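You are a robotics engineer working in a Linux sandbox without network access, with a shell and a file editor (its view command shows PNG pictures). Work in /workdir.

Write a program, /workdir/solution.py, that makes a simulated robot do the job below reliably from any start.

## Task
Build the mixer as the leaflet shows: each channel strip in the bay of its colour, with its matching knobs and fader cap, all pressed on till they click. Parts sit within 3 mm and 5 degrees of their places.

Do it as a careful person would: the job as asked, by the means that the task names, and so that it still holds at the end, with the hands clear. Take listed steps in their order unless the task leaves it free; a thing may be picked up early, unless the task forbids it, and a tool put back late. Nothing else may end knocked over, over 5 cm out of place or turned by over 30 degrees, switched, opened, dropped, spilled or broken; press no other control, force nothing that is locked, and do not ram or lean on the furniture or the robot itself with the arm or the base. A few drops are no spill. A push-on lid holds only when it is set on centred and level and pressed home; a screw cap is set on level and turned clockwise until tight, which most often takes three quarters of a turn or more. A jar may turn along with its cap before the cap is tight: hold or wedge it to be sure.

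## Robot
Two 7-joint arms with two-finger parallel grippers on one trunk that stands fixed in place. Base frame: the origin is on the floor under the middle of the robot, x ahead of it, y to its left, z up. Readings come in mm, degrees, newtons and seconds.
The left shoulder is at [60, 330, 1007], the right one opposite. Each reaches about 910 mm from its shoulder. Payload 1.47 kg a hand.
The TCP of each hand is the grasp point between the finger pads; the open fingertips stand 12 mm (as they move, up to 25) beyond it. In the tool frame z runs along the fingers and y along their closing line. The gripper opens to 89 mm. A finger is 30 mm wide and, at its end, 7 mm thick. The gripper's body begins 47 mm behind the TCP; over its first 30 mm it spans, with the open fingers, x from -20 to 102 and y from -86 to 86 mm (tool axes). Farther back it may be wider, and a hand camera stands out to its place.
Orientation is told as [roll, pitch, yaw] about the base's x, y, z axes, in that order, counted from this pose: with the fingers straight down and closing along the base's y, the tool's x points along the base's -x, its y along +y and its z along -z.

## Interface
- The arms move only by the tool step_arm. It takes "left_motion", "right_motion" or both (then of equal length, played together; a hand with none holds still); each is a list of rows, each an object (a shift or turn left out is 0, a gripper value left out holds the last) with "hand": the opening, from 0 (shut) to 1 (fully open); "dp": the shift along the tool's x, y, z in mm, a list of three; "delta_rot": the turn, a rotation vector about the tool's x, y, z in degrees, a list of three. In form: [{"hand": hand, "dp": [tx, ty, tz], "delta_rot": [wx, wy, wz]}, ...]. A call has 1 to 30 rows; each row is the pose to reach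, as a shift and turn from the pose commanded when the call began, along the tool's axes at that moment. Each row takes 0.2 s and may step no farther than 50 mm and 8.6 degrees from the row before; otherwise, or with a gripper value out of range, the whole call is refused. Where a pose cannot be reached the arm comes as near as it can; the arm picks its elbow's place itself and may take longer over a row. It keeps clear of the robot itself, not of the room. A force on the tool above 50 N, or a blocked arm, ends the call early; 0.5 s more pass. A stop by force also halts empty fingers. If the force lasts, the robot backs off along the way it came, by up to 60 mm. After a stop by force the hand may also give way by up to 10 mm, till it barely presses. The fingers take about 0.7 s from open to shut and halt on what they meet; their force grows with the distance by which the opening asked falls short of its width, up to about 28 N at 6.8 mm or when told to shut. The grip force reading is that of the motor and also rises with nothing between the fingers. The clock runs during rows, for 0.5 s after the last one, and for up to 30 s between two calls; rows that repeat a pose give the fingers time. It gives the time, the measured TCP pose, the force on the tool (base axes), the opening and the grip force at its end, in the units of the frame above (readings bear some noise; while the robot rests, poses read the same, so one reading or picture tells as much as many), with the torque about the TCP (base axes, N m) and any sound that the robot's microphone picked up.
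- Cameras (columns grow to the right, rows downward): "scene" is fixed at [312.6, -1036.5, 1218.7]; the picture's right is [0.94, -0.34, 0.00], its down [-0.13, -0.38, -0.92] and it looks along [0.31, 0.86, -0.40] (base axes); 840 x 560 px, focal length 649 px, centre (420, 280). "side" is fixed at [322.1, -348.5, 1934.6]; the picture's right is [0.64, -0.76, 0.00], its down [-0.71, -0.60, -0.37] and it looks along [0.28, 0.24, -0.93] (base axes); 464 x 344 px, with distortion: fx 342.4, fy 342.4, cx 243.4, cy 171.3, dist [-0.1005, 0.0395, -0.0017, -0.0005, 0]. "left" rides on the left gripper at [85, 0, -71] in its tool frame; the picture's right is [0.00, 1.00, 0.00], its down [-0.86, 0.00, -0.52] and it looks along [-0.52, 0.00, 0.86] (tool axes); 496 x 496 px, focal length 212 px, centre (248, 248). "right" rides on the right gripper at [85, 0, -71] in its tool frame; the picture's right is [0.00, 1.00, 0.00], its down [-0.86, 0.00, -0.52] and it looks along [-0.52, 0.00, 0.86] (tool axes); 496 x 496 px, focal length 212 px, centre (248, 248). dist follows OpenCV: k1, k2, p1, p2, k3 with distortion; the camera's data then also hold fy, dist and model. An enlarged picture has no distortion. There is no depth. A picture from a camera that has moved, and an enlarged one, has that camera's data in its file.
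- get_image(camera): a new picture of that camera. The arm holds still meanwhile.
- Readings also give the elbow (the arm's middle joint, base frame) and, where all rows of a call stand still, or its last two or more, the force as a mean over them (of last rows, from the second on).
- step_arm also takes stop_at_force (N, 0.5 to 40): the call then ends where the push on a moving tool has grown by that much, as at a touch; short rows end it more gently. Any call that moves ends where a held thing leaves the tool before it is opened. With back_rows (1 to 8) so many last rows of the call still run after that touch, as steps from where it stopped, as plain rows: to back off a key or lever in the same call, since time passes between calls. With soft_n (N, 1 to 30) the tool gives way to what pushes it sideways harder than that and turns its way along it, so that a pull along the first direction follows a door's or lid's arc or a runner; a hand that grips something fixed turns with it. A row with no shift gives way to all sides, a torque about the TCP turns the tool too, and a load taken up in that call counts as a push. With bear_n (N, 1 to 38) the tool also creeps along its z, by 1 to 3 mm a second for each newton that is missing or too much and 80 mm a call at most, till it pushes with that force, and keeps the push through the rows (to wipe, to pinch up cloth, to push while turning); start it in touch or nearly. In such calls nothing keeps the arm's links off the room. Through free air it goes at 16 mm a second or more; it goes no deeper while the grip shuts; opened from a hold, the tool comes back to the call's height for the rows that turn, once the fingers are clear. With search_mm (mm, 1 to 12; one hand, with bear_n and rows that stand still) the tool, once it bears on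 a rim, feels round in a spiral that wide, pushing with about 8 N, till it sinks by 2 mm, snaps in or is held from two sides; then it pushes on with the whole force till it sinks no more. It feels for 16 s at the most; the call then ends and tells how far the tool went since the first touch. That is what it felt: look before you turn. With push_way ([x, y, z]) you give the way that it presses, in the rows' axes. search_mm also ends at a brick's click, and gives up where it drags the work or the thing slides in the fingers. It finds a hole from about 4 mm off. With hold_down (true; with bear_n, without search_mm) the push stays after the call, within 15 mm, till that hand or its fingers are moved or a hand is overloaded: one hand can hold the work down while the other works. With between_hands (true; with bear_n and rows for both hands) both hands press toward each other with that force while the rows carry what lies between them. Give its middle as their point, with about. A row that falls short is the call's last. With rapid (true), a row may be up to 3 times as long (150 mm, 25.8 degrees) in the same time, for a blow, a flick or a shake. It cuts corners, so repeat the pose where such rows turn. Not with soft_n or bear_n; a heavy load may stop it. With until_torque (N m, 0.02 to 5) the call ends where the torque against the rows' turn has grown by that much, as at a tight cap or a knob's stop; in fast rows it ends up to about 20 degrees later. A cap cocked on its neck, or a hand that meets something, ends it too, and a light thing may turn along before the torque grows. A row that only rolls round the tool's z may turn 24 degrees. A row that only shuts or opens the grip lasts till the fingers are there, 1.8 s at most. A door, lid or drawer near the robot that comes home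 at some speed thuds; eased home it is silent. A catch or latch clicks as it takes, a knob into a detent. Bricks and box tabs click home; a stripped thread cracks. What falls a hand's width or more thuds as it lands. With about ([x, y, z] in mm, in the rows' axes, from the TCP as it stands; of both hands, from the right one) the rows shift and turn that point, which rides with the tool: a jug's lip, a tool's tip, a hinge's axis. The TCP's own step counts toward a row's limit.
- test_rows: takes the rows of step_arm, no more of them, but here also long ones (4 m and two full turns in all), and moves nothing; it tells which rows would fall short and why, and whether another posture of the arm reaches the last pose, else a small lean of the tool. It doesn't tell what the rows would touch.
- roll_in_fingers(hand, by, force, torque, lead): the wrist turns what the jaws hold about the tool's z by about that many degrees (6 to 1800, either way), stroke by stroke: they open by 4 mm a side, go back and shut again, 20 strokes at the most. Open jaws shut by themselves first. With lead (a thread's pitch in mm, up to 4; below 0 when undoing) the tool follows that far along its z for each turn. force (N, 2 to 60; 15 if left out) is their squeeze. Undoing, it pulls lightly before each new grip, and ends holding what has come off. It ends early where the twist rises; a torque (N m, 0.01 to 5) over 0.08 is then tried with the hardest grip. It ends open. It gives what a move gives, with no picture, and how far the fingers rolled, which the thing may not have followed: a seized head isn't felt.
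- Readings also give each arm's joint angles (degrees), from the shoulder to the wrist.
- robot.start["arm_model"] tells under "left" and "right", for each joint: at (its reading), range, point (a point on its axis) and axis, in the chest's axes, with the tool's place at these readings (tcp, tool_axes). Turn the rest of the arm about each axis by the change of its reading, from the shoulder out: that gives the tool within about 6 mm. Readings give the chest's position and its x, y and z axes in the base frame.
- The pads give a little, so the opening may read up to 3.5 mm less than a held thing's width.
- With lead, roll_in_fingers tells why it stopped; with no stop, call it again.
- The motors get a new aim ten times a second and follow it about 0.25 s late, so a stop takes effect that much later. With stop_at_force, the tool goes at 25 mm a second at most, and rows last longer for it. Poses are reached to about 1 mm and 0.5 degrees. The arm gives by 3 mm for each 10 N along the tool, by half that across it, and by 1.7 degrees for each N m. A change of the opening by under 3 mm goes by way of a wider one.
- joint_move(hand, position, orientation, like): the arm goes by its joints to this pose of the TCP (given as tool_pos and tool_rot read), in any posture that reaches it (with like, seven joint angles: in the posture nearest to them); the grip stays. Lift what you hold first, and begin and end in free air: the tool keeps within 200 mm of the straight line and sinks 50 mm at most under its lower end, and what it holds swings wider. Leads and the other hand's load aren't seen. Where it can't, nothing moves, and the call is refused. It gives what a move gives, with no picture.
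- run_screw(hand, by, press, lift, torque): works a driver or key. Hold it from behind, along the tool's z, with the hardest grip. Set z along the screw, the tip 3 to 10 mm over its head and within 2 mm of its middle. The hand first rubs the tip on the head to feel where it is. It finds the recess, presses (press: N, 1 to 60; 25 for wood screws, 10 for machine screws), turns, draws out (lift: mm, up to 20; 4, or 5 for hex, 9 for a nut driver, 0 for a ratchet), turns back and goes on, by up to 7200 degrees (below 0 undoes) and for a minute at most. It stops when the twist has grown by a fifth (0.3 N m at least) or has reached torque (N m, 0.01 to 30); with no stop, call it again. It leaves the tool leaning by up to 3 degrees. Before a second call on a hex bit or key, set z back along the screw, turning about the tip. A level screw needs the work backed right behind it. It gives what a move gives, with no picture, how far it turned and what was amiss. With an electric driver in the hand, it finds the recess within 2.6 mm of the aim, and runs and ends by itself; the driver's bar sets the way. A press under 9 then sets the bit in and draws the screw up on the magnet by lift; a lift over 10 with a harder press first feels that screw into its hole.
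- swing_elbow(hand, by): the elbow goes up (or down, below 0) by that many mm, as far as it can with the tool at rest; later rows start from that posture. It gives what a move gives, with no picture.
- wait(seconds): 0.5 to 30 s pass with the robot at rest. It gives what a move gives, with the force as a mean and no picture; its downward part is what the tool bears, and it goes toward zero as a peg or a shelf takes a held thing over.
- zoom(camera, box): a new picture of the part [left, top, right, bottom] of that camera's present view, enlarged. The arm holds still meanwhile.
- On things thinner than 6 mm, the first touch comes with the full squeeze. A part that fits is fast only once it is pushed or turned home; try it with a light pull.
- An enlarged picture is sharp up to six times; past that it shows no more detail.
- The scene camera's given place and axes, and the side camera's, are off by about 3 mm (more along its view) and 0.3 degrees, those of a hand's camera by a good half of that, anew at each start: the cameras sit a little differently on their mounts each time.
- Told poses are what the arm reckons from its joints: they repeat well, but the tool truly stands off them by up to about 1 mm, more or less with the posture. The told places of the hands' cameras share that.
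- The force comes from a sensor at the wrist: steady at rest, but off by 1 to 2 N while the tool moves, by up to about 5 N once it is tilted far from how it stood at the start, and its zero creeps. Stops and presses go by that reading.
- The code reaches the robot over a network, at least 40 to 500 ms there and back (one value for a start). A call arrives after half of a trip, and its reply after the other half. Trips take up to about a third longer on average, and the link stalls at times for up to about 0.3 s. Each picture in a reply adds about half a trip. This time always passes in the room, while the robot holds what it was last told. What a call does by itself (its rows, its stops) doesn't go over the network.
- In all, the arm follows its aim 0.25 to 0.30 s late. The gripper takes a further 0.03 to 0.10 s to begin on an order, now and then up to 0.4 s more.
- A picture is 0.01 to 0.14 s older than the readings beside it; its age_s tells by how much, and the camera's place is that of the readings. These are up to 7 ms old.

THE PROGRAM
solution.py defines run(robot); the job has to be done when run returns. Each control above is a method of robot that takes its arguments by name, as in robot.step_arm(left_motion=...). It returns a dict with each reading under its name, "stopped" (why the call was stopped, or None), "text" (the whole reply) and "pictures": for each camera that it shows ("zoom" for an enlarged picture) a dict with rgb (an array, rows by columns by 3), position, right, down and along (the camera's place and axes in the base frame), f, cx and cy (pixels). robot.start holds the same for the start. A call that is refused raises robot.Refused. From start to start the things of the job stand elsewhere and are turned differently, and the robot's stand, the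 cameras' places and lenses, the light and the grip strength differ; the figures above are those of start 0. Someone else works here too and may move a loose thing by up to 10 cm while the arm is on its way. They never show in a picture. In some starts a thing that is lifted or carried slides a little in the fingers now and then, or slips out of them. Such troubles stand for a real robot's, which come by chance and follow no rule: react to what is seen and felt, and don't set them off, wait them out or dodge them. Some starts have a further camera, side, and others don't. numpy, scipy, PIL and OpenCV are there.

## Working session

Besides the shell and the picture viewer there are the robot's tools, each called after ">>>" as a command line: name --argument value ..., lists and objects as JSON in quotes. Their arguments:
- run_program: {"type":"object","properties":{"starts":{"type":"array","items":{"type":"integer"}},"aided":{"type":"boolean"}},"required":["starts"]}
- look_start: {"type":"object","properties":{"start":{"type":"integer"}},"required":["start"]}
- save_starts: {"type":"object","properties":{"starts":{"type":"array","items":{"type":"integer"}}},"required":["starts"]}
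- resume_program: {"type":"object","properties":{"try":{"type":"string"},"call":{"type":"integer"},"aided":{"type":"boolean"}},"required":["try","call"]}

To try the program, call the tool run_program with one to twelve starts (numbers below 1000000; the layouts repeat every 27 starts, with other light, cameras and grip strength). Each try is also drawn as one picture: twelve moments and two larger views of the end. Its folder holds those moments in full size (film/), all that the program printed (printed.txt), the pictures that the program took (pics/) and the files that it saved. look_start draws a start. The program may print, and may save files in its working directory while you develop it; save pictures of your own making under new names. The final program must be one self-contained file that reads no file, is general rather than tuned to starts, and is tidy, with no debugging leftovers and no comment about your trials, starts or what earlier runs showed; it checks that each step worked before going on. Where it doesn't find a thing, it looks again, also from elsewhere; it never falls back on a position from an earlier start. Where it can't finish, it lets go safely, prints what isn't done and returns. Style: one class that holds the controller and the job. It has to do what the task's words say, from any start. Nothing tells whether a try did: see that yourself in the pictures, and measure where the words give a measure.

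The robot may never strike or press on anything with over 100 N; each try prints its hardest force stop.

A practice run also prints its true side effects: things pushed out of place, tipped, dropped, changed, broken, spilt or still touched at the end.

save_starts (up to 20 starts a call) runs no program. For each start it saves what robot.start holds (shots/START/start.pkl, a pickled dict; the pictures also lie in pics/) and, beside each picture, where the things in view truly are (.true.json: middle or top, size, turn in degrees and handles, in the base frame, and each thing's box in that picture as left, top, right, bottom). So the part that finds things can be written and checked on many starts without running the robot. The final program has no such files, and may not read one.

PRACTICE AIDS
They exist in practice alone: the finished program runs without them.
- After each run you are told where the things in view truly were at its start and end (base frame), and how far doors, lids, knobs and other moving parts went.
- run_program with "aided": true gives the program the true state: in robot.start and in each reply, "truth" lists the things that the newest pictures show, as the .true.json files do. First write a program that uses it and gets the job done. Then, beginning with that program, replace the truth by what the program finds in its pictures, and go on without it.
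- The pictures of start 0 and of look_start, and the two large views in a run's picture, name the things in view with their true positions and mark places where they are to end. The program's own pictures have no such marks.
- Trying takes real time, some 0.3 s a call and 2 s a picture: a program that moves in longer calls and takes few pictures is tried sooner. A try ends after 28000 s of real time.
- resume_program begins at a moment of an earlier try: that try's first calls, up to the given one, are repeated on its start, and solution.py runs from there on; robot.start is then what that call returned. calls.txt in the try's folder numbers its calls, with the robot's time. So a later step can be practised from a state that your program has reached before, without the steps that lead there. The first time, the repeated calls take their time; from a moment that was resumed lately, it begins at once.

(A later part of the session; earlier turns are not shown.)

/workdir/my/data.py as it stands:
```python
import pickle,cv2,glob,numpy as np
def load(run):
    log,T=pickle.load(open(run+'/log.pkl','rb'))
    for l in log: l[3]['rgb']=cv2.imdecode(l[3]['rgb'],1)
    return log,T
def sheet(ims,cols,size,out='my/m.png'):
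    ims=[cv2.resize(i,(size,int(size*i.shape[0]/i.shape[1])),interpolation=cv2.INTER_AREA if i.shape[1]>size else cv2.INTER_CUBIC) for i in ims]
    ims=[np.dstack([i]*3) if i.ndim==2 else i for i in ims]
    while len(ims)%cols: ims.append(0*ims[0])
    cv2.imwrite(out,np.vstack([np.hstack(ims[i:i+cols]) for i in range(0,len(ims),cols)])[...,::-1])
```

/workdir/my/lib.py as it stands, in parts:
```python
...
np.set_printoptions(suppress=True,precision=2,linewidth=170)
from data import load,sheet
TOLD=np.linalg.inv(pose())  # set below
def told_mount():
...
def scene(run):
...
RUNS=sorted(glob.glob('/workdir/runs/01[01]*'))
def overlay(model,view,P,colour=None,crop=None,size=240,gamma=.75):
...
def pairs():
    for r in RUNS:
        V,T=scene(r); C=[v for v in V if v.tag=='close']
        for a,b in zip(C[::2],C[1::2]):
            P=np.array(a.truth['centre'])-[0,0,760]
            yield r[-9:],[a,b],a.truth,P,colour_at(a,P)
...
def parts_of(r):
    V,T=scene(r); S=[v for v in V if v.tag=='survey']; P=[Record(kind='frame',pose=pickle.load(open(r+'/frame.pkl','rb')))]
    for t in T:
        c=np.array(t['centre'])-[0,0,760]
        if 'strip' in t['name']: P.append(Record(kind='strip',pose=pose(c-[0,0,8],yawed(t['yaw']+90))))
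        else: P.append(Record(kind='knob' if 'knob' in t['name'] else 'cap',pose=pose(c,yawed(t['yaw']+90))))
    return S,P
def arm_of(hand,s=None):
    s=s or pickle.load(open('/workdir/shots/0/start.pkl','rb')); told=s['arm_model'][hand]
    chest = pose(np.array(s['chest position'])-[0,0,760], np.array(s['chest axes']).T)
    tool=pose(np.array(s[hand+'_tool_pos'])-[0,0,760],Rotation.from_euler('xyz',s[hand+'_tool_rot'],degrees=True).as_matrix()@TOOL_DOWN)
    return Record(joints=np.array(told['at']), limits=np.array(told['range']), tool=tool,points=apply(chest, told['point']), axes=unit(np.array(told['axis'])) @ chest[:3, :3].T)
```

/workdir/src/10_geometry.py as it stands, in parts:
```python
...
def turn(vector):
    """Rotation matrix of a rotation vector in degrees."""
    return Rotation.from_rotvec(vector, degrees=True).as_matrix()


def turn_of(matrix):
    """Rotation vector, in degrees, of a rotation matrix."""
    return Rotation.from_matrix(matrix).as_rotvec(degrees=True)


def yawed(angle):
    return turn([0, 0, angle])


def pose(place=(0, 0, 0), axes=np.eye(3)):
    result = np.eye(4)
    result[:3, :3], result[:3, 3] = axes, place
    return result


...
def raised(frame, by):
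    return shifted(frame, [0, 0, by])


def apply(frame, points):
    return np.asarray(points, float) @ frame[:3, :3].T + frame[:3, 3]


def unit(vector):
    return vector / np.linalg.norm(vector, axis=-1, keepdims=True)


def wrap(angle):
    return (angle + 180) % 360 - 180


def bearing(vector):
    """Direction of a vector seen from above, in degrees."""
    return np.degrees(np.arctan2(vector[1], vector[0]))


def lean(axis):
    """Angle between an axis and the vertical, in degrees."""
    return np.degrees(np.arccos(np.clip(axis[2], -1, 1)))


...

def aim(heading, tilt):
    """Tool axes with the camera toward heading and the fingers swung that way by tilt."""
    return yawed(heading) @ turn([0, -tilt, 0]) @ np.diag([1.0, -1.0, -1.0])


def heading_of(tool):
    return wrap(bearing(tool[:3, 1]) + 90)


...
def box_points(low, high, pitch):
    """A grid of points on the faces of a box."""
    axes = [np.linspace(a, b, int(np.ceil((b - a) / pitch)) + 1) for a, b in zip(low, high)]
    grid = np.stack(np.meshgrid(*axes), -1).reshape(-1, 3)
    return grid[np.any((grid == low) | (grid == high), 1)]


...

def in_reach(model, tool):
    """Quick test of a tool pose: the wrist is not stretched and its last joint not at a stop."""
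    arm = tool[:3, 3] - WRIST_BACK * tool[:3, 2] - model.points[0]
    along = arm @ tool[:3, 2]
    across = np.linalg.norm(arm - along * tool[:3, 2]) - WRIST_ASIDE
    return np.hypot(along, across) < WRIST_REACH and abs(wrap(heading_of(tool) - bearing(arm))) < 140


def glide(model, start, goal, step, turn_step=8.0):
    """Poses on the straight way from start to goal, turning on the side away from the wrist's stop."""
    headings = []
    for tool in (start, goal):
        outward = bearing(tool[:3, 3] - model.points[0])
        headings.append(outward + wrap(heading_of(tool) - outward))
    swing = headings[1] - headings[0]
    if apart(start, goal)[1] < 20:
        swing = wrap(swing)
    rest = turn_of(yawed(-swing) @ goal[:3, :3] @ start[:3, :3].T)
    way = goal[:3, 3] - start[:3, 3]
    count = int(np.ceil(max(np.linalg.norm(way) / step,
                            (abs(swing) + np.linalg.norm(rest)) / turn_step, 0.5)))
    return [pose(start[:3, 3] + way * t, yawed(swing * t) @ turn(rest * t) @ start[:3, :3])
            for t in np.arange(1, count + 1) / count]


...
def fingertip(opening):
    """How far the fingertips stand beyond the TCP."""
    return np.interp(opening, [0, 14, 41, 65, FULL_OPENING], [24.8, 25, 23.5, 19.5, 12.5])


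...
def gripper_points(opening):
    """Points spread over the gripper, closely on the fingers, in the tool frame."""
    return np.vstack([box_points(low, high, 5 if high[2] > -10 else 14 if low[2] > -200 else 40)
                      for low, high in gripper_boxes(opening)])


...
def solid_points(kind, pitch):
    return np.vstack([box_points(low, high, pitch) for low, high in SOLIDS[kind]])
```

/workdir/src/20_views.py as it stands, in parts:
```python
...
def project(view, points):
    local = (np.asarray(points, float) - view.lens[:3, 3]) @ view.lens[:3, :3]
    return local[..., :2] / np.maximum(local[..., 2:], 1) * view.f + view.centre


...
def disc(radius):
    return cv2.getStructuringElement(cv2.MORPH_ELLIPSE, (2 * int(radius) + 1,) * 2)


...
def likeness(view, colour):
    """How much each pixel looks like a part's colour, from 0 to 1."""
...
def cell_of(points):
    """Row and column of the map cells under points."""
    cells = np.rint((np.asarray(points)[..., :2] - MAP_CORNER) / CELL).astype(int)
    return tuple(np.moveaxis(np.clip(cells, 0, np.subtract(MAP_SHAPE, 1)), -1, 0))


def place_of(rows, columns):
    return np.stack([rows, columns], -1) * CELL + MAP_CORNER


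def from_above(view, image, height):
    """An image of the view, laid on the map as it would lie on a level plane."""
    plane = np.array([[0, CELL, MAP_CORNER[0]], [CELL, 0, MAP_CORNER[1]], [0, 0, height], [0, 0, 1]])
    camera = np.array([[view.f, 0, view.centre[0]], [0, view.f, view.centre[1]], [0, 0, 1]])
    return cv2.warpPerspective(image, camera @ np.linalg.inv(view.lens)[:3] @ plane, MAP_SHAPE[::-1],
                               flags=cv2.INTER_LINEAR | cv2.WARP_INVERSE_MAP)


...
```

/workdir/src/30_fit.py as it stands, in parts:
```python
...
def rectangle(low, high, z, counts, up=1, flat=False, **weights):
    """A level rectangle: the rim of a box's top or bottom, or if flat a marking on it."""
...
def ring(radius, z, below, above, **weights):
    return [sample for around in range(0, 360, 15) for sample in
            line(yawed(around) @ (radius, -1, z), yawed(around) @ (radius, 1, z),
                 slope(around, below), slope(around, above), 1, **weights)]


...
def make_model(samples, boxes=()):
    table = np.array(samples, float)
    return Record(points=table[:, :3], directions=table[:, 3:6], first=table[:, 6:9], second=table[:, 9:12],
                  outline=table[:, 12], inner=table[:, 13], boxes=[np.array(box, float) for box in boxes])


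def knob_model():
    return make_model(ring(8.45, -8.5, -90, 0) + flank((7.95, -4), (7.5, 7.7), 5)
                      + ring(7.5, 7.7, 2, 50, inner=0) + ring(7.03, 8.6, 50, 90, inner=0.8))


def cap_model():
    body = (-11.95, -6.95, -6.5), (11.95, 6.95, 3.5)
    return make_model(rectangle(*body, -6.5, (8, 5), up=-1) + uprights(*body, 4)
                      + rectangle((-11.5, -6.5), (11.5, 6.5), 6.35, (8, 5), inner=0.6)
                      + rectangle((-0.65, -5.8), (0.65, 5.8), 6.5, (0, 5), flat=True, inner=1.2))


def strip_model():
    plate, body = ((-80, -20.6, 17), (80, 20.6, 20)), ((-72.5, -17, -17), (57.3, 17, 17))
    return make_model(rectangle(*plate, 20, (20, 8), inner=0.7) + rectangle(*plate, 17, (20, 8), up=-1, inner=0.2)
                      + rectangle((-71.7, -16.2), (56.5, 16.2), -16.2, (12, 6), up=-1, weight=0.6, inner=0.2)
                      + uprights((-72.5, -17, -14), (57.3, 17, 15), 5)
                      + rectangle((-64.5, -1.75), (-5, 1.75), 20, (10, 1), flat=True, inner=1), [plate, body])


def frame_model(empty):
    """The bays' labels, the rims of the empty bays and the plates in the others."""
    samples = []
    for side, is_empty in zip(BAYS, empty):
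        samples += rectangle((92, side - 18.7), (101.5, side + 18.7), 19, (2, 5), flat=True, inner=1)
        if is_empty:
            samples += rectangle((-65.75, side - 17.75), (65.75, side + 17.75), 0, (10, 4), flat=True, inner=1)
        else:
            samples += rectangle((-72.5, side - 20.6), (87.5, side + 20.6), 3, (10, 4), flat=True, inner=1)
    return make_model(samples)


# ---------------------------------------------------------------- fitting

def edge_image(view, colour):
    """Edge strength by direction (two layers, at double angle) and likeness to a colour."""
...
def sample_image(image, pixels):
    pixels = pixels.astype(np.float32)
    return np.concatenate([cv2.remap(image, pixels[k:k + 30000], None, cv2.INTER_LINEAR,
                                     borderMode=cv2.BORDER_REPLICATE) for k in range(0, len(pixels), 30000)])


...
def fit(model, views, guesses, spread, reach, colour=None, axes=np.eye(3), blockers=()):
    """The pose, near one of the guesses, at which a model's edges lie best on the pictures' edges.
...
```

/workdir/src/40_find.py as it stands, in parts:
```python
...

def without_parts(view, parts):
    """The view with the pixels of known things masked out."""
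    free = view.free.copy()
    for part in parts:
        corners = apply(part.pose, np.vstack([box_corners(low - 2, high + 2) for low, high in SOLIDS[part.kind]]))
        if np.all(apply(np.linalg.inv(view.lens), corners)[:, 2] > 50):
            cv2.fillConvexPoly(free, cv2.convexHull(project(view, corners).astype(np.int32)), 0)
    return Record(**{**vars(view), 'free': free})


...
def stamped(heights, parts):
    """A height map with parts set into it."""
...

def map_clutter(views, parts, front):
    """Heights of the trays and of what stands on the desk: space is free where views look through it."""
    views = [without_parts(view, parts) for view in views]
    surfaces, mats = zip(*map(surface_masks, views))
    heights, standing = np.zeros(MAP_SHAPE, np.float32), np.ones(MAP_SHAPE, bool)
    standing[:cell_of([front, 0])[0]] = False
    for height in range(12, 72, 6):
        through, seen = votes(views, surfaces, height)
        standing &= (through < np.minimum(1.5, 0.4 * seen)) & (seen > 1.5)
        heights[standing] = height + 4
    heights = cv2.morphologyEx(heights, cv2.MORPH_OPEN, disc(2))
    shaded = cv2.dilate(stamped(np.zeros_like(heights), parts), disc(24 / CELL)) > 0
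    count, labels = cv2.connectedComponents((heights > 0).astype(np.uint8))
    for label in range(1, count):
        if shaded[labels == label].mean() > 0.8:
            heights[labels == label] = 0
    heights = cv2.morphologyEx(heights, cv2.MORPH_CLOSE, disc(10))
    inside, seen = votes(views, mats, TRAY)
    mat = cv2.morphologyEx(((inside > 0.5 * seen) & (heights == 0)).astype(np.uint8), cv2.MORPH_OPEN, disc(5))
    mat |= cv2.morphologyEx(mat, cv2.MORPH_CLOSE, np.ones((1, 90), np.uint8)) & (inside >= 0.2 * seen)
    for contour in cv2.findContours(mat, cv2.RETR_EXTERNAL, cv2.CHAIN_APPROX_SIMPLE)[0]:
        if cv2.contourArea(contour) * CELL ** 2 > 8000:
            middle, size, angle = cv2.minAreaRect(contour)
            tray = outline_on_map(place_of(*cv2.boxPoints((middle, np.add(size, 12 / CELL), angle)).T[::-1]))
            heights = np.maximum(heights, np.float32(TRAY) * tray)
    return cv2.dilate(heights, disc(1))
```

```bash
cd /workdir && python - <<'E'
import re
p='src/30_fit.py'; s=open(p).read()
s=s.replace("""                      + ring(7.5, 7.7, 2, 50, inner=0) + ring(7.03, 8.6, 50, 90, inner=0.8))
""","""                      + ring(7.5, 7.7, 2, 50, inner=0) + ring(7.03, 8.6, 50, 90, inner=0.8)
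                      + rectangle((1.5, -0.65), (6.5, 0.65), 8.7, (5, 0), flat=True, inner=1.2))
""")
open(p,'w').write(s)
E
cat > my/t4.py <<'E'
from lib import *
def guesses(kind,P,yaw=0):
    tips={'knob':[((0,0,0),360),((0,90,0),15),((180,0,0),360),((0,25,0),45)]}[kind]
    return [pose(P+[0,0,dz],yawed(a)@turn(t)) for t,s in tips for a in range(0,360,s) for dz in(-4,3)]
M=knob_model(); ims=[]; E=[]
for r,vs,t,P,c in pairs():
    if 'knob' not in t['name'] or t['tilt']>5: continue
    f=fit(M,vs,guesses('knob',np.r_[P[:2],12]),[5,5,6,25,25,25],6,c)
    g=fit(M,vs,[f.pose@pose(axes=yawed(a)) for a in range(0,360,10)],[1,1,1,3,3,15],1,c)
    e=wrap(bearing(g.pose[:3,0])-t['yaw']-90); E.append([e,g.quality,g.score-f.score,lean(g.pose[:3,2])])
    if len(ims)<12 or abs(e)>4 and len(ims)<24: ims+=[overlay(M,v,g.pose,c,13,240) for v in vs]
E=np.array(E); print(E[:,0].round(1)); print(np.percentile(E,[0,10,50,90,100],axis=0)); sheet(ims,6,240)
E
python my/t4.py
```

```text
[ 1.   0.5 -0.1 -0.2  0.8  0.3 -0.4  0.  -0.2 -0.7  0.   0.4 -0.5  0.2 -1.5 -0.2 -0.5 -0.3  0.3 -0.5 -0.3  0.1 -0.1  0.5  0.1 -0.8 -0.2 -0.8 -0.5 -0.3 -0.   0.5  0.2
 -0.3 -0.4  0.1  0.2 -0.8  0.  -0.1  0.3  0.4 -0.6 -0.4 -0.4  0.4 -1.7 -0.3  0.6  0.2  0.4 -0.1  0.7 -0.2 -0.  -0.2]
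[[-1.68  0.75 -0.47  0.02]
 [-0.68  0.87 -0.09  0.06]
 [-0.12  0.92  0.01  0.12]
 [ 0.46  0.95  5.31  0.24]
 [ 0.96  0.96 12.51  0.55]]
```

```bash
cd /workdir
cat > src/00_head.py <<'E'
"""Builds the modular mixer: strips into their bays, then rear knobs, front knobs and fader caps.

Lengths are in mm and angles in degrees. Poses are 4 x 4 matrices along the base's axes, with z
counted from the desk's top. A part's x points to the mixer's rear when it is in its seat.
"""
import functools
import itertools
from types import SimpleNamespace as Record

import cv2
import numpy as np
from scipy.optimize import least_squares, linear_sum_assignment
from scipy.spatial.transform import Rotation

# The robot.
SIDES = {'left': 1, 'right': -1}
FULL_OPENING = 88.8
WRIST_BACK, WRIST_ASIDE, WRIST_REACH = 247.0, 76.0, 638.0
POSTURE_WEIGHTS = np.array([0, 0, 1 / 60, 0, 1 / 130, 0, 1 / 150])
TOOL_DOWN = np.diag([-1.0, 1.0, -1.0])
LOOK_TILT = 31.0

# The desk: its rough height, the grid of its maps, and camera places, headings and tilts that cover it.
DESK, TRAY = 760.0, 8.0
CELL, MAP_CORNER, MAP_SHAPE = 2.0, np.array([350.0, -850.0]), (400, 850)
SURVEY = {'right': [((640, -560, 300), 0, 31), ((800, -450, 300), -10, 31), ((560, -440, 300), 40, 50),
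                    ((640, -330, 300), 0, 31), ((660, -280, 320), -40, 15), ((780, -240, 300), 10, 31),
                    ((640, -90, 300), 20, 31)],
          'left': [((640, 480, 320), 0, 31), ((560, 380, 300), -40, 50), ((660, 250, 320), 0, 31),
                   ((680, 250, 320), 40, 15), ((700, 20, 320), -20, 31)]}

# The kit. Colours are given by their range of hue and least saturation, solids by the corners of boxes.
HUES = {'red': (-12, 10, 0.42), 'yellow': (33, 62, 0.42), 'green': (95, 155, 0.2), 'blue': (208, 235, 0.3)}
COLOURS = (*HUES, 'white')
DECK, BAYS = 40.5, (84, 42, 0, -42, -84)
SOLIDS = {kind: np.array(boxes, float) for kind, boxes in {
    'knob': [((-8, -4, -8.5), (8, 4, 8.5)), ((-4, -8, -8.5), (4, 8, 8.5))],
    'cap': [((-12, -7, -6.5), (12, 7, 6.5))],
    'strip': [((-80, -20.6, 17), (80, 20.6, 20)), ((-72.5, -17, -17), (57.3, 17, 17)),
              ((55, -3, 20), (61, 3, 33)), ((18, -3, 20), (24, 3, 33)), ((-44, -1.5, 20), (-35.5, 1.5, 32))],
    'frame': [((-85, -120, -DECK), (120, 120, 2)), ((90, -108, 0), (120, 108, 20))]}.items()}
BODIES = {'knob': ((0, 0, 0), (8, 8, 8.5)), 'cap': ((0, 0, 0), (12, 7, 6.5)),
          'strip': ((-7, 0, 1.5), (80, 20.6, 18.5))}

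# The leaflet's steps: name and kind of the parts, their colours, and their x and z in the frame.
LEAFLET = [('strip', 'strip', ('green', 'yellow', 'red'), 7.5, -17.0),
           ('strip', 'strip', ('white', 'blue'), 7.5, -17.0),
           ('rear knob', 'knob', COLOURS, 65.5, 14.0),
           ('front knob', 'knob', COLOURS, 28.5, 14.0),
           ('fader cap', 'cap', COLOURS, -32.2, 12.0)]

# Planning: the height from which a strip is let into its bay, and costs.
STRIP_DROP = 16.0
REGRIP, BARRED = 5.0, 30.0


E
python - <<'E'
p='/workdir/src/10_geometry.py'; s=open(p).read()
a=s.index('def in_reach'); b=s.index('def glide')
s=s[:a]+s[b:]
s=s.replace('''def bearing(vector):
    """Direction of a vector seen from above, in degrees."""
    return np.degrees(np.arctan2(vector[1], vector[0]))


def lean(axis):
    """Angle between an axis and the vertical, in degrees."""
    return np.degrees(np.arccos(np.clip(axis[2], -1, 1)))
''','''def bearing(vector):
    """Direction of a vector seen from above, in degrees."""
    return np.degrees(np.arctan2(*np.asarray(vector).T[1::-1]))
''')
s=s.replace('''def aim(heading, tilt):''','''def midway(a, b):
    return pose((a[:3, 3] + b[:3, 3]) / 2, a[:3, :3] @ turn(turn_of(a[:3, :3].T @ b[:3, :3]) / 2))


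def aim(heading, tilt):''')
s=s.replace("return wrap(bearing(tool[:3, 1]) + 90)","return wrap(bearing(tool[..., :3, 1]) + 90)")
s=s.replace('''    return np.asarray(points, float) @ frame[:3, :3].T + frame[:3, 3]
''','''    return np.asarray(points, float) @ frame[:3, :3].T + frame[:3, 3]


def apply_each(frames, points):
    return points @ frames[:, :3, :3].transpose(0, 2, 1) + frames[:, None, :3, 3]
''')
open(p,'w').write(s)
p='/workdir/my/lib.py'; s=open(p).read()
s=s.replace("from data import load,sheet","from data import load,sheet\ndef lean(axis): return np.degrees(np.arccos(np.clip(axis[2], -1, 1)))")
s=s.replace("return Record(joints=","return Record(hand=hand,side=SIDES[hand],joints=")
open(p,'w').write(s)
p='/workdir/src/30_fit.py'; s=open(p).read()
s=s.replace('''    return make_model(samples)

''','''    return make_model(samples)


MODELS = {'knob': knob_model(), 'cap': cap_model(), 'strip': strip_model()}

''')
open(p,'w').write(s)
p='/workdir/src/40_find.py'; s=open(p).read()
s=s.replace('''def without_parts(''','''def patch_centre(views, colour, near):
    """The middle of the small patch of a colour that the views agree on, near a place."""
    across = np.arange(-30, 31, 1.5)
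    offsets = np.stack(np.meshgrid(across, across, np.arange(-6, 13, 2)), -1).reshape(-1, 3)
    scores = []
    for view in views:
        scale, image = view.f / np.linalg.norm(near - view.lens[:3, 3]), likeness(view, colour).astype(np.float32)
        image = cv2.GaussianBlur(image, (0, 0), 6 * scale) - cv2.GaussianBlur(image, (0, 0), 12 * scale)
        scores.append(sample_image(image, project(view, near + offsets)[:, None])[:, 0].clip(0))
    return near + offsets[np.argmax(np.prod(scores, 0) * np.exp(-np.sum(offsets ** 2, 1) / 30 ** 2))]


def turned_all_round(frame, step):
    return [frame @ pose(axes=yawed(angle)) for angle in range(0, 360, step)]


def measure_strip(views, colour, near):
    """The fit of a strip that stands, leans or lies about along the x of a pose."""
    level = pose(near[:3, 3], yawed(bearing(near[:3, 0])))
    tips = [(0, 0, 0), (0, 6, 0), (0, -6, 0), (20, 0, 0), (-20, 0, 0), (85, 0, 0), (-85, 0, 0)]
    guesses = [level @ pose((along, 0, up), yawed(yaw) @ turn(tip))
               for tip, yaw, along, up in itertools.product(tips, (0, 180), (-8, 8), (-5, 5))]
    return Record(kind='strip', **vars(fit(MODELS['strip'], views, guesses, [15, 15, 10, 15, 15, 15], 14, colour)))


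def measure_small(views, colour, near):
    """The fit of a knob or of a cap, whichever is better, in any posture near a pose."""
    tips = {'knob': {(0, 0, 0): 360, (180, 0, 0): 360, (0, 90, 0): 15, (0, 25, 0): 45},
            'cap': dict.fromkeys([(0, 0, 0), (180, 0, 0), (90, 0, 0), (0, 90, 0), (0, 25, 0), (25, 0, 0)], 15)}
    centre = patch_centre(views, colour, near[:3, 3])
    fits = []
    for kind, steps in tips.items():
        guesses = [guess @ pose(axes=turn(tip)) for tip, step in steps.items() for up in (-4, 1)
                   for guess in turned_all_round(raised(pose(centre), up), step)]
        found = fit(MODELS[kind], views, guesses, [5, 5, 6, 25, 25, 25], 6, colour)
        if kind == 'knob':
            found = fit(MODELS[kind], views, turned_all_round(found.pose, 10), [1, 1, 1, 8, 8, 15], 1, colour)
        fits.append(Record(kind=kind, **vars(found)))
    return max(fits, key=lambda found: found.quality)


def without_parts(''')
s=s.replace('''def map_clutter(''','''def keep_out(frame):
    """Heights of the leaflet that leans behind the frame, and of walls around the work area."""
    x, y = np.moveaxis(place_of(*np.indices(MAP_SHAPE)), -1, 0)
    behind, aside = x - frame[0, 3], y - frame[1, 3]
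    leaflet = np.clip(2.7 * (behind - 150), 0, 300) * (np.abs(aside) < 290)
    return np.where((behind > 260) | (np.abs(y) > 840), 300, leaflet).astype(np.float32)


def map_clutter(''')
open(p,'w').write(s)
E
cat > src/50_plan.py <<'E'


# ---------------------------------------------------------------- planning

def resting_axes(kind, frame):
    """Axes, in a part's own frame, with z toward the side that is up and, if it lies, x toward its foot."""
    up = frame[2, :3]
    if kind == 'knob' and abs(up[2]) < 0.71:
        top = unit(up * [1, 1, 0])
    else:
        top = np.sign(up) * np.eye(3)[np.abs(up).argmax()]
    ahead = [0, 1, 0] if top[2] else [0, 0, -1]
    return np.column_stack([ahead, np.cross(top, ahead), top])


def make_grip(axes, corner, tilt, width, cost, swing=0):
    """A grip, in the part's frame, with the pads' lowest corner at corner; swing is how far it tips the part."""
    tool = axes @ aim(0, tilt)
    place = corner - tool @ [-np.copysign(16, tilt), 0, fingertip(width)]
    return Record(tool=pose(place, tool), width=round(width), cost=cost, swing=swing)


def plain_grips(kind, rest):
    """Grips from above on a part that rests so."""
    middle, half = BODIES[kind]
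    grips = []
    for heading in range(0, 360, 15 if kind == 'knob' and rest[2, 2] else 90):
        axes = rest @ yawed(heading)
        _, across, up = np.sqrt(axes.T ** 2 @ np.square(half))
        round_sides = kind == 'knob' and abs(axes[2, 0]) > 0.5
        for tilt, lift in itertools.product((-30, -15, 0, 15, 30, 38, 45, 52, 60), (0, 3, 6)):
            if 2 * across < FULL_OPENING - 12 and not (round_sides and lift):
                back = np.copysign(1, tilt) * np.interp(abs(tilt), [0, 15, 30, 45, 60], [16, 9, 3.5, 0, -3.5])
                corner = middle + axes @ [-back, 0, max(-up, up - 17) + 3.5 + lift]
                cost = abs(tilt - 30) / 40 + (tilt < 0) + (tilt > 45) + (2 * lift / min(up, 8.5)) ** 2
                grips.append(make_grip(axes, corner, tilt, 2 * across, cost))
    return grips


def tipping_grips(kind, rest):
    """Grips from the top's side with which a lying part is swung up until it falls on its foot.

    A strip is taken by its fader lever and front shaft for that."""
    if kind == 'strip':
        return [make_grip(rest, [-10, 0, 0] + rest @ [-47, 0, -19.7], 38, 68, 0, 75)] if rest[1, 2] else []
    _, across, up = np.sqrt(rest.T ** 2 @ np.square(BODIES[kind][1]))
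    return [make_grip(rest, rest @ [-1, 0, 3.5 - up], 55, 2 * across, 0, 70)]


def ramp(value, easy, limit):
    excess = np.clip((value - easy) / (limit - easy), 0, None)
    return 1.5 * excess ** 2 + BARRED * (excess > 1)


def reach_cost(arm, tools):
    """Cost of tool poses for an arm: its stretch, the twist of its wrist, and reaching across the body."""
    cost = 0
    for rise in (0, 90):
        way = tools[:, :3, 3] + [0, 0, rise] - WRIST_BACK * tools[:, :3, 2] - arm.points[0]
        along = np.sum(way * tools[:, :3, 2], 1)
        across = np.linalg.norm(np.cross(way, tools[:, :3, 2]), axis=1) - WRIST_ASIDE
        cost = np.maximum(cost, ramp(np.hypot(along, across), 580, WRIST_REACH))
    crossing = np.maximum(-arm.side * tools[:, 1, 3], -arm.side * (way[:, 1] + arm.points[0][1]))
    return cost + ramp(np.abs(wrap(heading_of(tools) - bearing(way))), 80, 140) + ramp(crossing, 60, 260)


def widened(heights):
    """A height map with three margins around everything, in three layers."""
    return np.dstack([cv2.dilate(heights, disc(margin / CELL)) for margin in (2, 6, 10)])


def clearance(layers, tools, points):
    """How high points of the tool stay over each layer, for each of the tool poses."""
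    points = apply_each(tools, points)
    return np.min(points[..., 2:] - layers[cell_of(points)], 1)


def grip_costs(arms, layers, grips, poses):
    """Costs of holding a part at poses, by grip, arm and pose."""
    table = np.zeros((len(grips), len(arms), len(poses)))
    for costs, grip in zip(table, grips):
        tools = poses @ grip.tool
        costs += [reach_cost(arm, tools) for arm in arms]
        near = costs.min(0) < 3 * BARRED
        costs[:, near] += (clearance(layers, tools[near], gripper_points(grip.width + 12)) < 0.5) @ [BARRED, 2.5, 0.8]
    return table


def free_spots(heights, kind, area, random):
    """Level places within an area, on the desk or a tray, with room for a part that lies along their y."""
    half = (34, 92) if kind == 'strip' else (26, 26)
    footprint = box_points((-half[0], -half[1], 0), (half[0], half[1], 0), 6)
    spots = np.tile(np.eye(4), (5000, 1, 1))
    spots[:, :2, 3] = random.uniform(*area, (len(spots), 2))
    spots[:, :3, :3] = turn(np.outer(random.uniform(0, 360, len(spots)), [0, 0, 1]))
    points = apply_each(spots, footprint)
    under = heights[cell_of(points)]
    spots[:, 2, 3] = under.max(1)
    free = (np.ptp(under, axis=1) == 0) & (spots[:, 2, 3] <= TRAY) & (points[..., 0].min(1) > area[0][0])
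    return spots[free][:200]


def set_down(kind, rest, grip, spots):
    """A part's poses at the spots: where it is let go, and where it then comes to rest."""
    poses = []
    for swing in (grip.swing, 90 * bool(grip.swing)):
        tipped = pose(axes=turn([0, swing, 0]) @ rest.T)
        poses.append(spots @ raised(tipped, -apply(tipped, solid_points(kind, 5))[:, 2].min()))
    return poses


def plan_move(part, seats, arms, layers, spots):
    """The cheapest next move of a part: into its seat, or to a spot from which that is easier; or None.

    seats are the poses that count as seated. The plan names the arm, the grip and the seat or spot."""
    def priced(grips, poses):
        return grip_costs(arms, layers, grips, poses) + np.array([grip.cost for grip in grips])[:, None, None]

    def best_few(grips, costs):
        order = np.argsort(costs.min((1, 2)))[:30]
        return [grips[k] for k in order], costs[order].min(2, keepdims=True)

    def cheapest(grips, costs, goals, into_seat):
        grip, arm, goal = np.unravel_index(costs.argmin(), costs.shape)
        return Record(part=part, rest=rest, grip=grips[grip], arm=arms[arm], goal=goals[goal],
                      into_seat=into_seat, cost=costs.min())

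    rest = resting_axes(part.kind, part.pose)
    upright = rest[2, 2] > 0
    plain, tipping = plain_grips(part.kind, rest), [] if upright else tipping_grips(part.kind, rest)
    mounting = plain if upright else plain_grips(part.kind, resting_axes(part.kind, pose()))
    seating = grip_costs(arms, layers, mounting, np.array([raised(seat, STRIP_DROP * (part.kind == 'strip'))
                                                           for seat in seats]))
    plans = []
    if upright:
        plans.append(cheapest(plain, priced(plain, part.pose[None]) + seating, seats, True))
    if len(spots) and not (plans and plans[0].cost < REGRIP):
        mounting, seating = best_few(mounting, seating + np.array([grip.cost for grip in mounting])[:, None, None])
        for grips in filter(None, (plain, tipping)):
            grips, taking = best_few(grips, priced(grips, part.pose[None]))
            released, landed = set_down(part.kind, rest, grips[0], spots)
            costs = taking + grip_costs(arms, layers, grips, released)
            if landed[0, 2, 2] > 0.5:
                after = (grip_costs(arms, layers, mounting, landed) + seating).min((0, 1))
            else:
                after = 2 * REGRIP + (0 if grips[0].swing or not tipping else priced(tipping, landed).min((0, 1)))
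            after = np.minimum(after, BARRED / 2 + np.log1p(after))
            carry = np.linalg.norm(spots[:, :3, 3] - part.pose[:3, 3], axis=1) / 300
            plans.append(cheapest(grips, np.where(costs < BARRED, costs + after + carry + REGRIP, np.inf),
                                  spots, False))
    plans = [plan for plan in plans if plan.cost < (BARRED if plan.into_seat else np.inf)]
    return min(plans, key=lambda plan: plan.cost, default=None)
E
cat > my/t5.py <<'E'
from lib import *
arms=[arm_of('left'),arm_of('right')]; rng=np.random.default_rng(0)
def desc(T): return 'h%4.0f t%3.0f'%(heading_of(T),np.degrees(np.arcsin(T[2,0])))
for r in RUNS[1:5]:
    H,P=pickle.load(open(r+'/map.pkl','rb')); S,_=parts_of(r); F=P[0].pose
    C=np.maximum(map_clutter(S,P,F[0,3]-242),keep_out(F)); V,T=scene(r)
    xy=np.array([p.pose[:2,3] for p in P[1:]]); area=((xy[:,0].min()+10,xy[:,1].min()),(F[0,3],xy[:,1].max()))
    print(r,F[:2,3],area)
    for p,t in zip(P[1:],T):
        if t['tilt']>45: p.pose=p.pose@pose(axes=turn([0,90,0] if p.kind=='knob' else [90,0,0]))
    for p in P[1:]:
        t0=time.time(); H=stamped(C,[q for q in P if q is not p]); side=rng.choice(BAYS)
        seats=[F@pose({'strip':(7.5,side,-17),'knob':(65.5,side,14),'cap':(-32.2,side,12)}[p.kind],yawed(a)) for a in((0,180) if p.kind=='cap' else (0,))]
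        o=f'{p.kind} {p.pose[:3,3].round()} yaw {bearing(p.pose[:3,0]):.0f} bay {side}:'; q=Record(**vars(p))
        for k in range(4):
            sp=free_spots(H,p.kind,area,rng); pl=plan_move(q,seats,arms,widened(H),sp)
            if pl is None: o+=' NONE'; break
            rel,land=(pl.goal,None) if pl.into_seat else [a[0] for a in set_down(p.kind,pl.rest,pl.grip,pl.goal[None])]
            o+=f' [{pl.arm.hand[0]} {desc(q.pose@pl.grip.tool)} -> {"SEAT" if pl.into_seat else rel[:3,3].round()} {desc(rel@pl.grip.tool)} c{pl.cost:.1f}]'
            if pl.into_seat: break
            q.pose=land
        print(o,len(sp),round(time.time()-t0,1))
E
python my/t5.py
```

```text
/workdir/runs/011_start113 [734.14 -50.81] ((np.float64(515.0), np.float64(-564.0)), (np.float64(734.1415194902189), np.float64(453.0)))
strip [642. 212.  25.] yaw 0 bay -84: [l h   0 t 45 -> SEAT h   0 t 45 c1.2] 14 0.2
knob [ 529. -290.    8.] yaw -108 bay -42: [r h -78 t 30 -> SEAT h  30 t 30 c2.4] 200 0.5
knob [ 608. -437.   16.] yaw -109 bay -42: [r h-109 t 30 -> SEAT h   0 t 30 c0.5] 200 0.5
cap [ 875. -475.    6.] yaw 31 bay 0: NONE 200 1.2
strip [657. 453.  21.] yaw 178 bay -84: [l h  -2 t 30 -> [ 584. -150.   17.] h -93 t 30 c7.4] [r h  87 t 30 -> SEAT h   0 t 30 c0.0] 17 0.4
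knob [ 635. -517.    8.] yaw 34 bay -84: [r h  49 t 30 -> SEAT h  15 t 30 c2.0] 200 0.5
knob [ 723. -528.    8.] yaw -107 bay 0: [r h -92 t 38 -> SEAT h  15 t 38 c0.9] 200 0.6
cap [ 829. -473.    6.] yaw -63 bay -84: [r h  27 t 30 -> SEAT h  90 t 30 c4.0] 200 0.1
strip [748. 137.  24.] yaw -14 bay 84: [l h -14 t 30 -> SEAT h   0 t 30 c0.0] 9 0.1
knob [ 596. -294.   16.] yaw 163 bay -42: [r h 133 t 38 -> SEAT h -30 t 38 c3.7] 200 0.5
knob [ 574. -564.    8.] yaw -32 bay -42: [r h -32 t 30 -> SEAT h   0 t 30 c0.2] 200 0.6
cap [ 505. -372.    6.] yaw 89 bay -42: [r h  -1 t 30 -> SEAT h  90 t 30 c0.0] 200 0.1
strip [642. 338.  25.] yaw 0 bay -84: [l h   0 t 45 -> SEAT h   0 t 45 c1.2] 11 0.2
knob [ 537. -465.    8.] yaw 173 bay 84: [r h  -7 t 55 -> [ 610. -381.   19.] h-109 t-15 c6.3] [r h  71 t 45 -> SEAT h   0 t 45 c0.8] 200 1.9
knob [ 539. -136.    8.] yaw -103 bay -42: [r h -88 t 30 -> SEAT h  15 t 30 c1.3] 200 0.5
cap [572. -46.   6.] yaw -154 bay -84: [r h  26 t 30 -> SEAT h   0 t 30 c0.0] 200 0.1
/workdir/runs/011_start129 [783.69  -0.52] ((np.float64(589.0), np.float64(-479.0)), (np.float64(783.6929499942772), np.float64(566.0)))
strip [690. 566.  17.] yaw -163 bay -42: [l h  17 t 30 -> [642.  39.  17.] h -85 t 30 c7.0] [r h  95 t 38 -> SEAT h  -0 t 38 c0.2] 42 0.5
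knob [ 582. -279.    8.] yaw 156 bay 0: [r h -69 t 30 -> [ 692. -276.   16.] h  78 t 30 c7.2] [r h -57 t 45 -> SEAT h  -0 t 45 c1.7] 200 2.3
knob [ 739. -321.   16.] yaw 26 bay -42: [r h  26 t 45 -> SEAT h  -0 t 45 c1.0] 200 0.5
cap [ 658. -479.    6.] yaw -152 bay 0: [r h  28 t 38 -> SEAT h  -0 t 38 c0.2] 200 0.1
strip [692. 451.  25.] yaw 0 bay -84: [l h   0 t 45 -> SEAT h  -0 t 45 c1.2] 20 0.2
knob [ 650. -215.   16.] yaw 118 bay -42: [r h 118 t 45 -> SEAT h  -0 t 45 c2.2] 200 0.6
knob [ 579. -364.    8.] yaw 125 bay -42: [r h 110 t 60 -> SEAT h -15 t 60 c3.4] 200 0.5
cap [ 587. -109.    6.] yaw 24 bay -84: [r h  24 t 30 -> SEAT h  -0 t 30 c0.0] 200 0.2
strip [692. 199.  25.] yaw 0 bay 42: [l h   0 t 38 -> SEAT h  -0 t 38 c0.2] 14 0.2
knob [ 584. -324.    8.] yaw 0 bay 0: [r h   0 t 45 -> SEAT h  -0 t 45 c2.3] 200 0.6
knob [ 809. -147.    8.] yaw -5 bay 0: NONE 200 1.8
cap [ 641. -298.   14.] yaw 172 bay -42: [r h  -8 t 30 -> SEAT h  -0 t 30 c0.0] 200 0.1
strip [737. 328.  25.] yaw 142 bay 42: [l h -38 t 30 -> [664. 332.  25.] h  97 t 30 c5.9] [l h -83 t 38 -> SEAT h  -0 t 38 c0.4] 14 0.5
knob [ 759. -155.    8.] yaw -174 bay -84: [r h  81 t 38 -> [ 751. -248.   16.] h -59 t 38 c7.1] [r h  46 t 45 -> SEAT h  -0 t 45 c0.6] 200 2.2
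knob [ 922. -409.    8.] yaw -101 bay 0: [r h  19 t 60 -> [ 737. -400.   16.] h  32 t 60 c13.0] [r h -73 t 45 -> SEAT h  15 t 45 c1.8] 200 2.1
cap [ 588. -449.    6.] yaw 21 bay -84: [r h  21 t 30 -> SEAT h  -0 t 30 c0.0] 200 0.1
/workdir/runs/011_start22 [731.9  -49.38] ((np.float64(518.0), np.float64(-575.0)), (np.float64(731.9035301677119), np.float64(461.0)))
strip [612. 203.  25.] yaw 1 bay 0: [l h   1 t 38 -> SEAT h   0 t 38 c0.2] 3 0.2
knob [ 543. -211.    8.] yaw 70 bay 42: [r h  70 t 45 -> SEAT h   0 t 45 c0.4] 200 0.5
knob [ 637. -335.   16.] yaw 11 bay 0: [r h  11 t 38 -> SEAT h   0 t 38 c0.2] 200 0.5
cap [ 601. -244.   12.] yaw 61 bay 0: [r h  61 t 30 -> SEAT h   0 t 30 c0.0] 200 0.1
strip [638. 461.  22.] yaw 42 bay 0: [l h  42 t 38 -> SEAT h   0 t 38 c0.2] 1 0.2
knob [ 713. -399.   16.] yaw -116 bay 0: [r h -86 t 38 -> SEAT h  30 t 38 c1.6] 200 0.5
knob [ 678. -499.   16.] yaw -130 bay -42: [r h-115 t 30 -> SEAT h  15 t 30 c1.3] 200 0.5
cap [ 508. -359.    6.] yaw -160 bay 84: [r h  20 t 30 -> SEAT h   0 t 30 c0.0] 200 0.2
strip [525.  43.  21.] yaw -87 bay -42: [l h -87 t 45 -> SEAT h   0 t 45 c0.4] 0 0.2
knob [603. -37.   8.] yaw -101 bay 42: [l h-101 t 38 -> SEAT h   0 t 38 c1.5] 200 0.5
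knob [ 614. -100.    8.] yaw 113 bay 0: [r h  83 t 45 -> SEAT h -30 t 45 c5.8] 200 1.7
cap [ 648. -575.    6.] yaw 34 bay 0: [r h  34 t 30 -> SEAT h   0 t 30 c0.0] 200 0.1
strip [610. 329.  25.] yaw 1 bay 42: [l h   1 t 30 -> SEAT h   0 t 30 c0.0] 2 0.2
knob [ 603. -150.    8.] yaw -165 bay -42: [r h  75 t 30 -> [ 603. -139.    8.] h -55 t 30 c5.2] [r h  65 t 30 -> SEAT h   0 t 30 c0.1] 200 2.1
knob [ 530. -415.    8.] yaw 39 bay 84: [r h  39 t 38 -> SEAT h   0 t 38 c1.1] 200 0.5
cap [592.  19.   6.] yaw 8 bay -42: [r h   8 t 30 -> SEAT h   0 t 30 c0.0] 200 0.1
/workdir/runs/011_start28 [781.88 -99.32] ((np.float64(582.0), np.float64(-640.0)), (np.float64(781.8752934488252), np.float64(367.0)))
strip [690. 147.  25.] yaw -2 bay -42: NONE 0 0.2
knob [ 758. -263.    8.] yaw -2 bay -84: [r h  -2 t 38 -> SEAT h  -0 t 38 c0.3] 200 0.5
knob [ 631. -159.    8.] yaw -159 bay 42: [r h -39 t 30 -> [ 630. -173.    8.] h  72 t 30 c5.8] [r h -48 t 45 -> SEAT h  -0 t 45 c0.8] 200 2.2
cap [ 598. -430.   11.] yaw 170 bay -84: [r h -10 t 30 -> SEAT h  -0 t 30 c0.0] 200 0.1
strip [635. 367.  25.] yaw 167 bay 0: NONE 0 0.2
knob [ 799. -527.    8.] yaw -84 bay -42: [r h -54 t 38 -> SEAT h  30 t 38 c2.5] 200 0.5
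knob [ 628. -486.   16.] yaw -57 bay 0: [r h -57 t 45 -> SEAT h  -0 t 45 c0.5] 200 0.5
cap [ 646. -640.    6.] yaw -31 bay -84: [r h -31 t 30 -> SEAT h  -0 t 30 c0.0] 200 0.1
strip [708.  70.  25.] yaw -173 bay 42: NONE 0 0.1
knob [ 702. -619.    8.] yaw 29 bay 42: [r h  29 t 45 -> SEAT h  -0 t 45 c0.8] 200 0.5
knob [ 696. -520.   16.] yaw -151 bay 84: [r h-106 t 45 -> SEAT h  45 t 45 c5.1] 200 1.6
cap [ 583. -590.    6.] yaw -123 bay -42: [r h  57 t 30 -> SEAT h  -0 t 30 c0.1] 200 0.1
strip [695. 273.  25.] yaw -2 bay 0: NONE 3 0.2
knob [ 572. -530.    8.] yaw -125 bay 42: [r h-110 t 45 -> SEAT h  15 t 45 c1.4] 200 0.5
knob [ 692. -344.   16.] yaw 33 bay 84: [r h  33 t 45 -> SEAT h  -0 t 45 c1.4] 200 0.5
cap [605. -19.   6.] yaw -140 bay 42: [r h  40 t 30 -> SEAT h  -0 t 30 c0.0] 200 0.2
```

```bash
cd /workdir && cat > my/t6.py <<'E'
from lib import *
arms=[arm_of('left'),arm_of('right')]; ims=[]
for r,xy in ((RUNS[1],(875,-475)),(RUNS[2],(809,-147)),(RUNS[2],(922,-409))):
    H,P=pickle.load(open(r+'/map.pkl','rb')); S,_=parts_of(r); F=P[0].pose
    C=np.maximum(map_clutter(S,P,F[0,3]-242),keep_out(F)); p=min(P,key=lambda p:np.hypot(*(p.pose[:2,3]-xy)))
    H=stamped(C,[q for q in P if q is not p]); L=widened(H); R=[]
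    for g in plain_grips(p.kind,resting_axes(p.kind,p.pose)):
        T=p.pose@g.tool; rc=reach_cost(arms[1],T[None])[0]
        if rc<BARRED:
            pts=apply(T,gripper_points(g.width+12)); d=pts[:,2]-L[cell_of(pts)][:,0]
            R.append((-d.min(),heading_of(T),np.degrees(np.arcsin(T[2,0])),g.cost,rc,*gripper_points(g.width+12)[d.argmin()],*pts[d.argmin()]))
    print(np.array(sorted(R))[:6].round(1))
    i,j=cell_of(p.pose[:3,3]); im=cv2.applyColorMap((stamped(H,[p])*3.4).clip(0,255).astype(np.uint8),cv2.COLORMAP_JET)[...,::-1]
    tot=sum(from_above(v,np.dstack([v.rgb*v.free[...,None],v.free]).astype(np.float32),25) for v in S)
    im2=(255*(tot[...,:3]/np.maximum(tot[...,3:],1e-3)/255)**.6).astype(np.uint8)
    ims+=[np.ascontiguousarray(a[i-60:i+60,j-60:j+60][::-1,::-1]) for a in(im,im2)]
sheet(ims,6,260)
E
python my/t6.py
```

```text
[[   0.5   31.    45.     3.8    1.4  -24.    37.5  -68.5  832.8 -544.1   69.5]
 [   3.5   31.    45.     1.2    1.4  -24.    37.5  -68.5  832.8 -544.1   66.5]
 [   6.5   31.    45.     0.4    1.5  -24.    37.5  -68.5  832.8 -544.1   63.5]
 [  10.4   31.    52.     5.     1.   -24.    50.   -57.8  842.  -553.1   53.6]
 [  13.4   31.    52.     2.4    1.   -24.    50.   -57.8  842.  -553.1   50.6]
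 [  16.4   31.    52.     1.6    1.   -24.    50.   -57.8  842.  -553.1   47.6]]
[[  14.7   40.    60.     3.7    0.     6.9  -20.5   24.2  806.8 -122.1   29.1]
 [  15.1   25.    60.     3.7    0.     0.   -26.    13.2  799.3 -122.8   28.7]
 [  15.8   70.    45.     2.4    0.6  -24.    37.5  -47.   824.9 -212.9   54.2]
 [  16.4   25.    52.     3.5    0.     6.9  -20.5   24.2  814.1 -122.    27.4]
 [  16.4   40.    52.     3.5    0.     6.9  -20.5   24.2  807.5 -121.5   27.4]
 [  16.7   55.    52.     3.5    0.    -7.    47.   -25.8  828.7 -200.8   47.3]]
[[  -9.3   19.    60.     3.7    1.1  -16.    14.    24.2  929.3 -421.3    9.3]
 [  -6.3   19.    60.     2.2    1.1  -16.    14.    24.2  929.3 -421.3    6.3]
 [  -3.3   19.    60.     1.8    1.2  -16.    14.    24.2  929.3 -421.3    3.3]
 [  15.8  -11.    45.     2.4    1.5  -24.   -50.   -47.   876.1 -349.1   54.2]
 [  21.2    4.    60.     3.7    0.8  -24.   -50.   -68.5  837.3 -364.8   48.8]
 [  22.7    4.    52.     3.5    1.    -7.   -47.   -25.8  886.  -364.4   47.3]]
```

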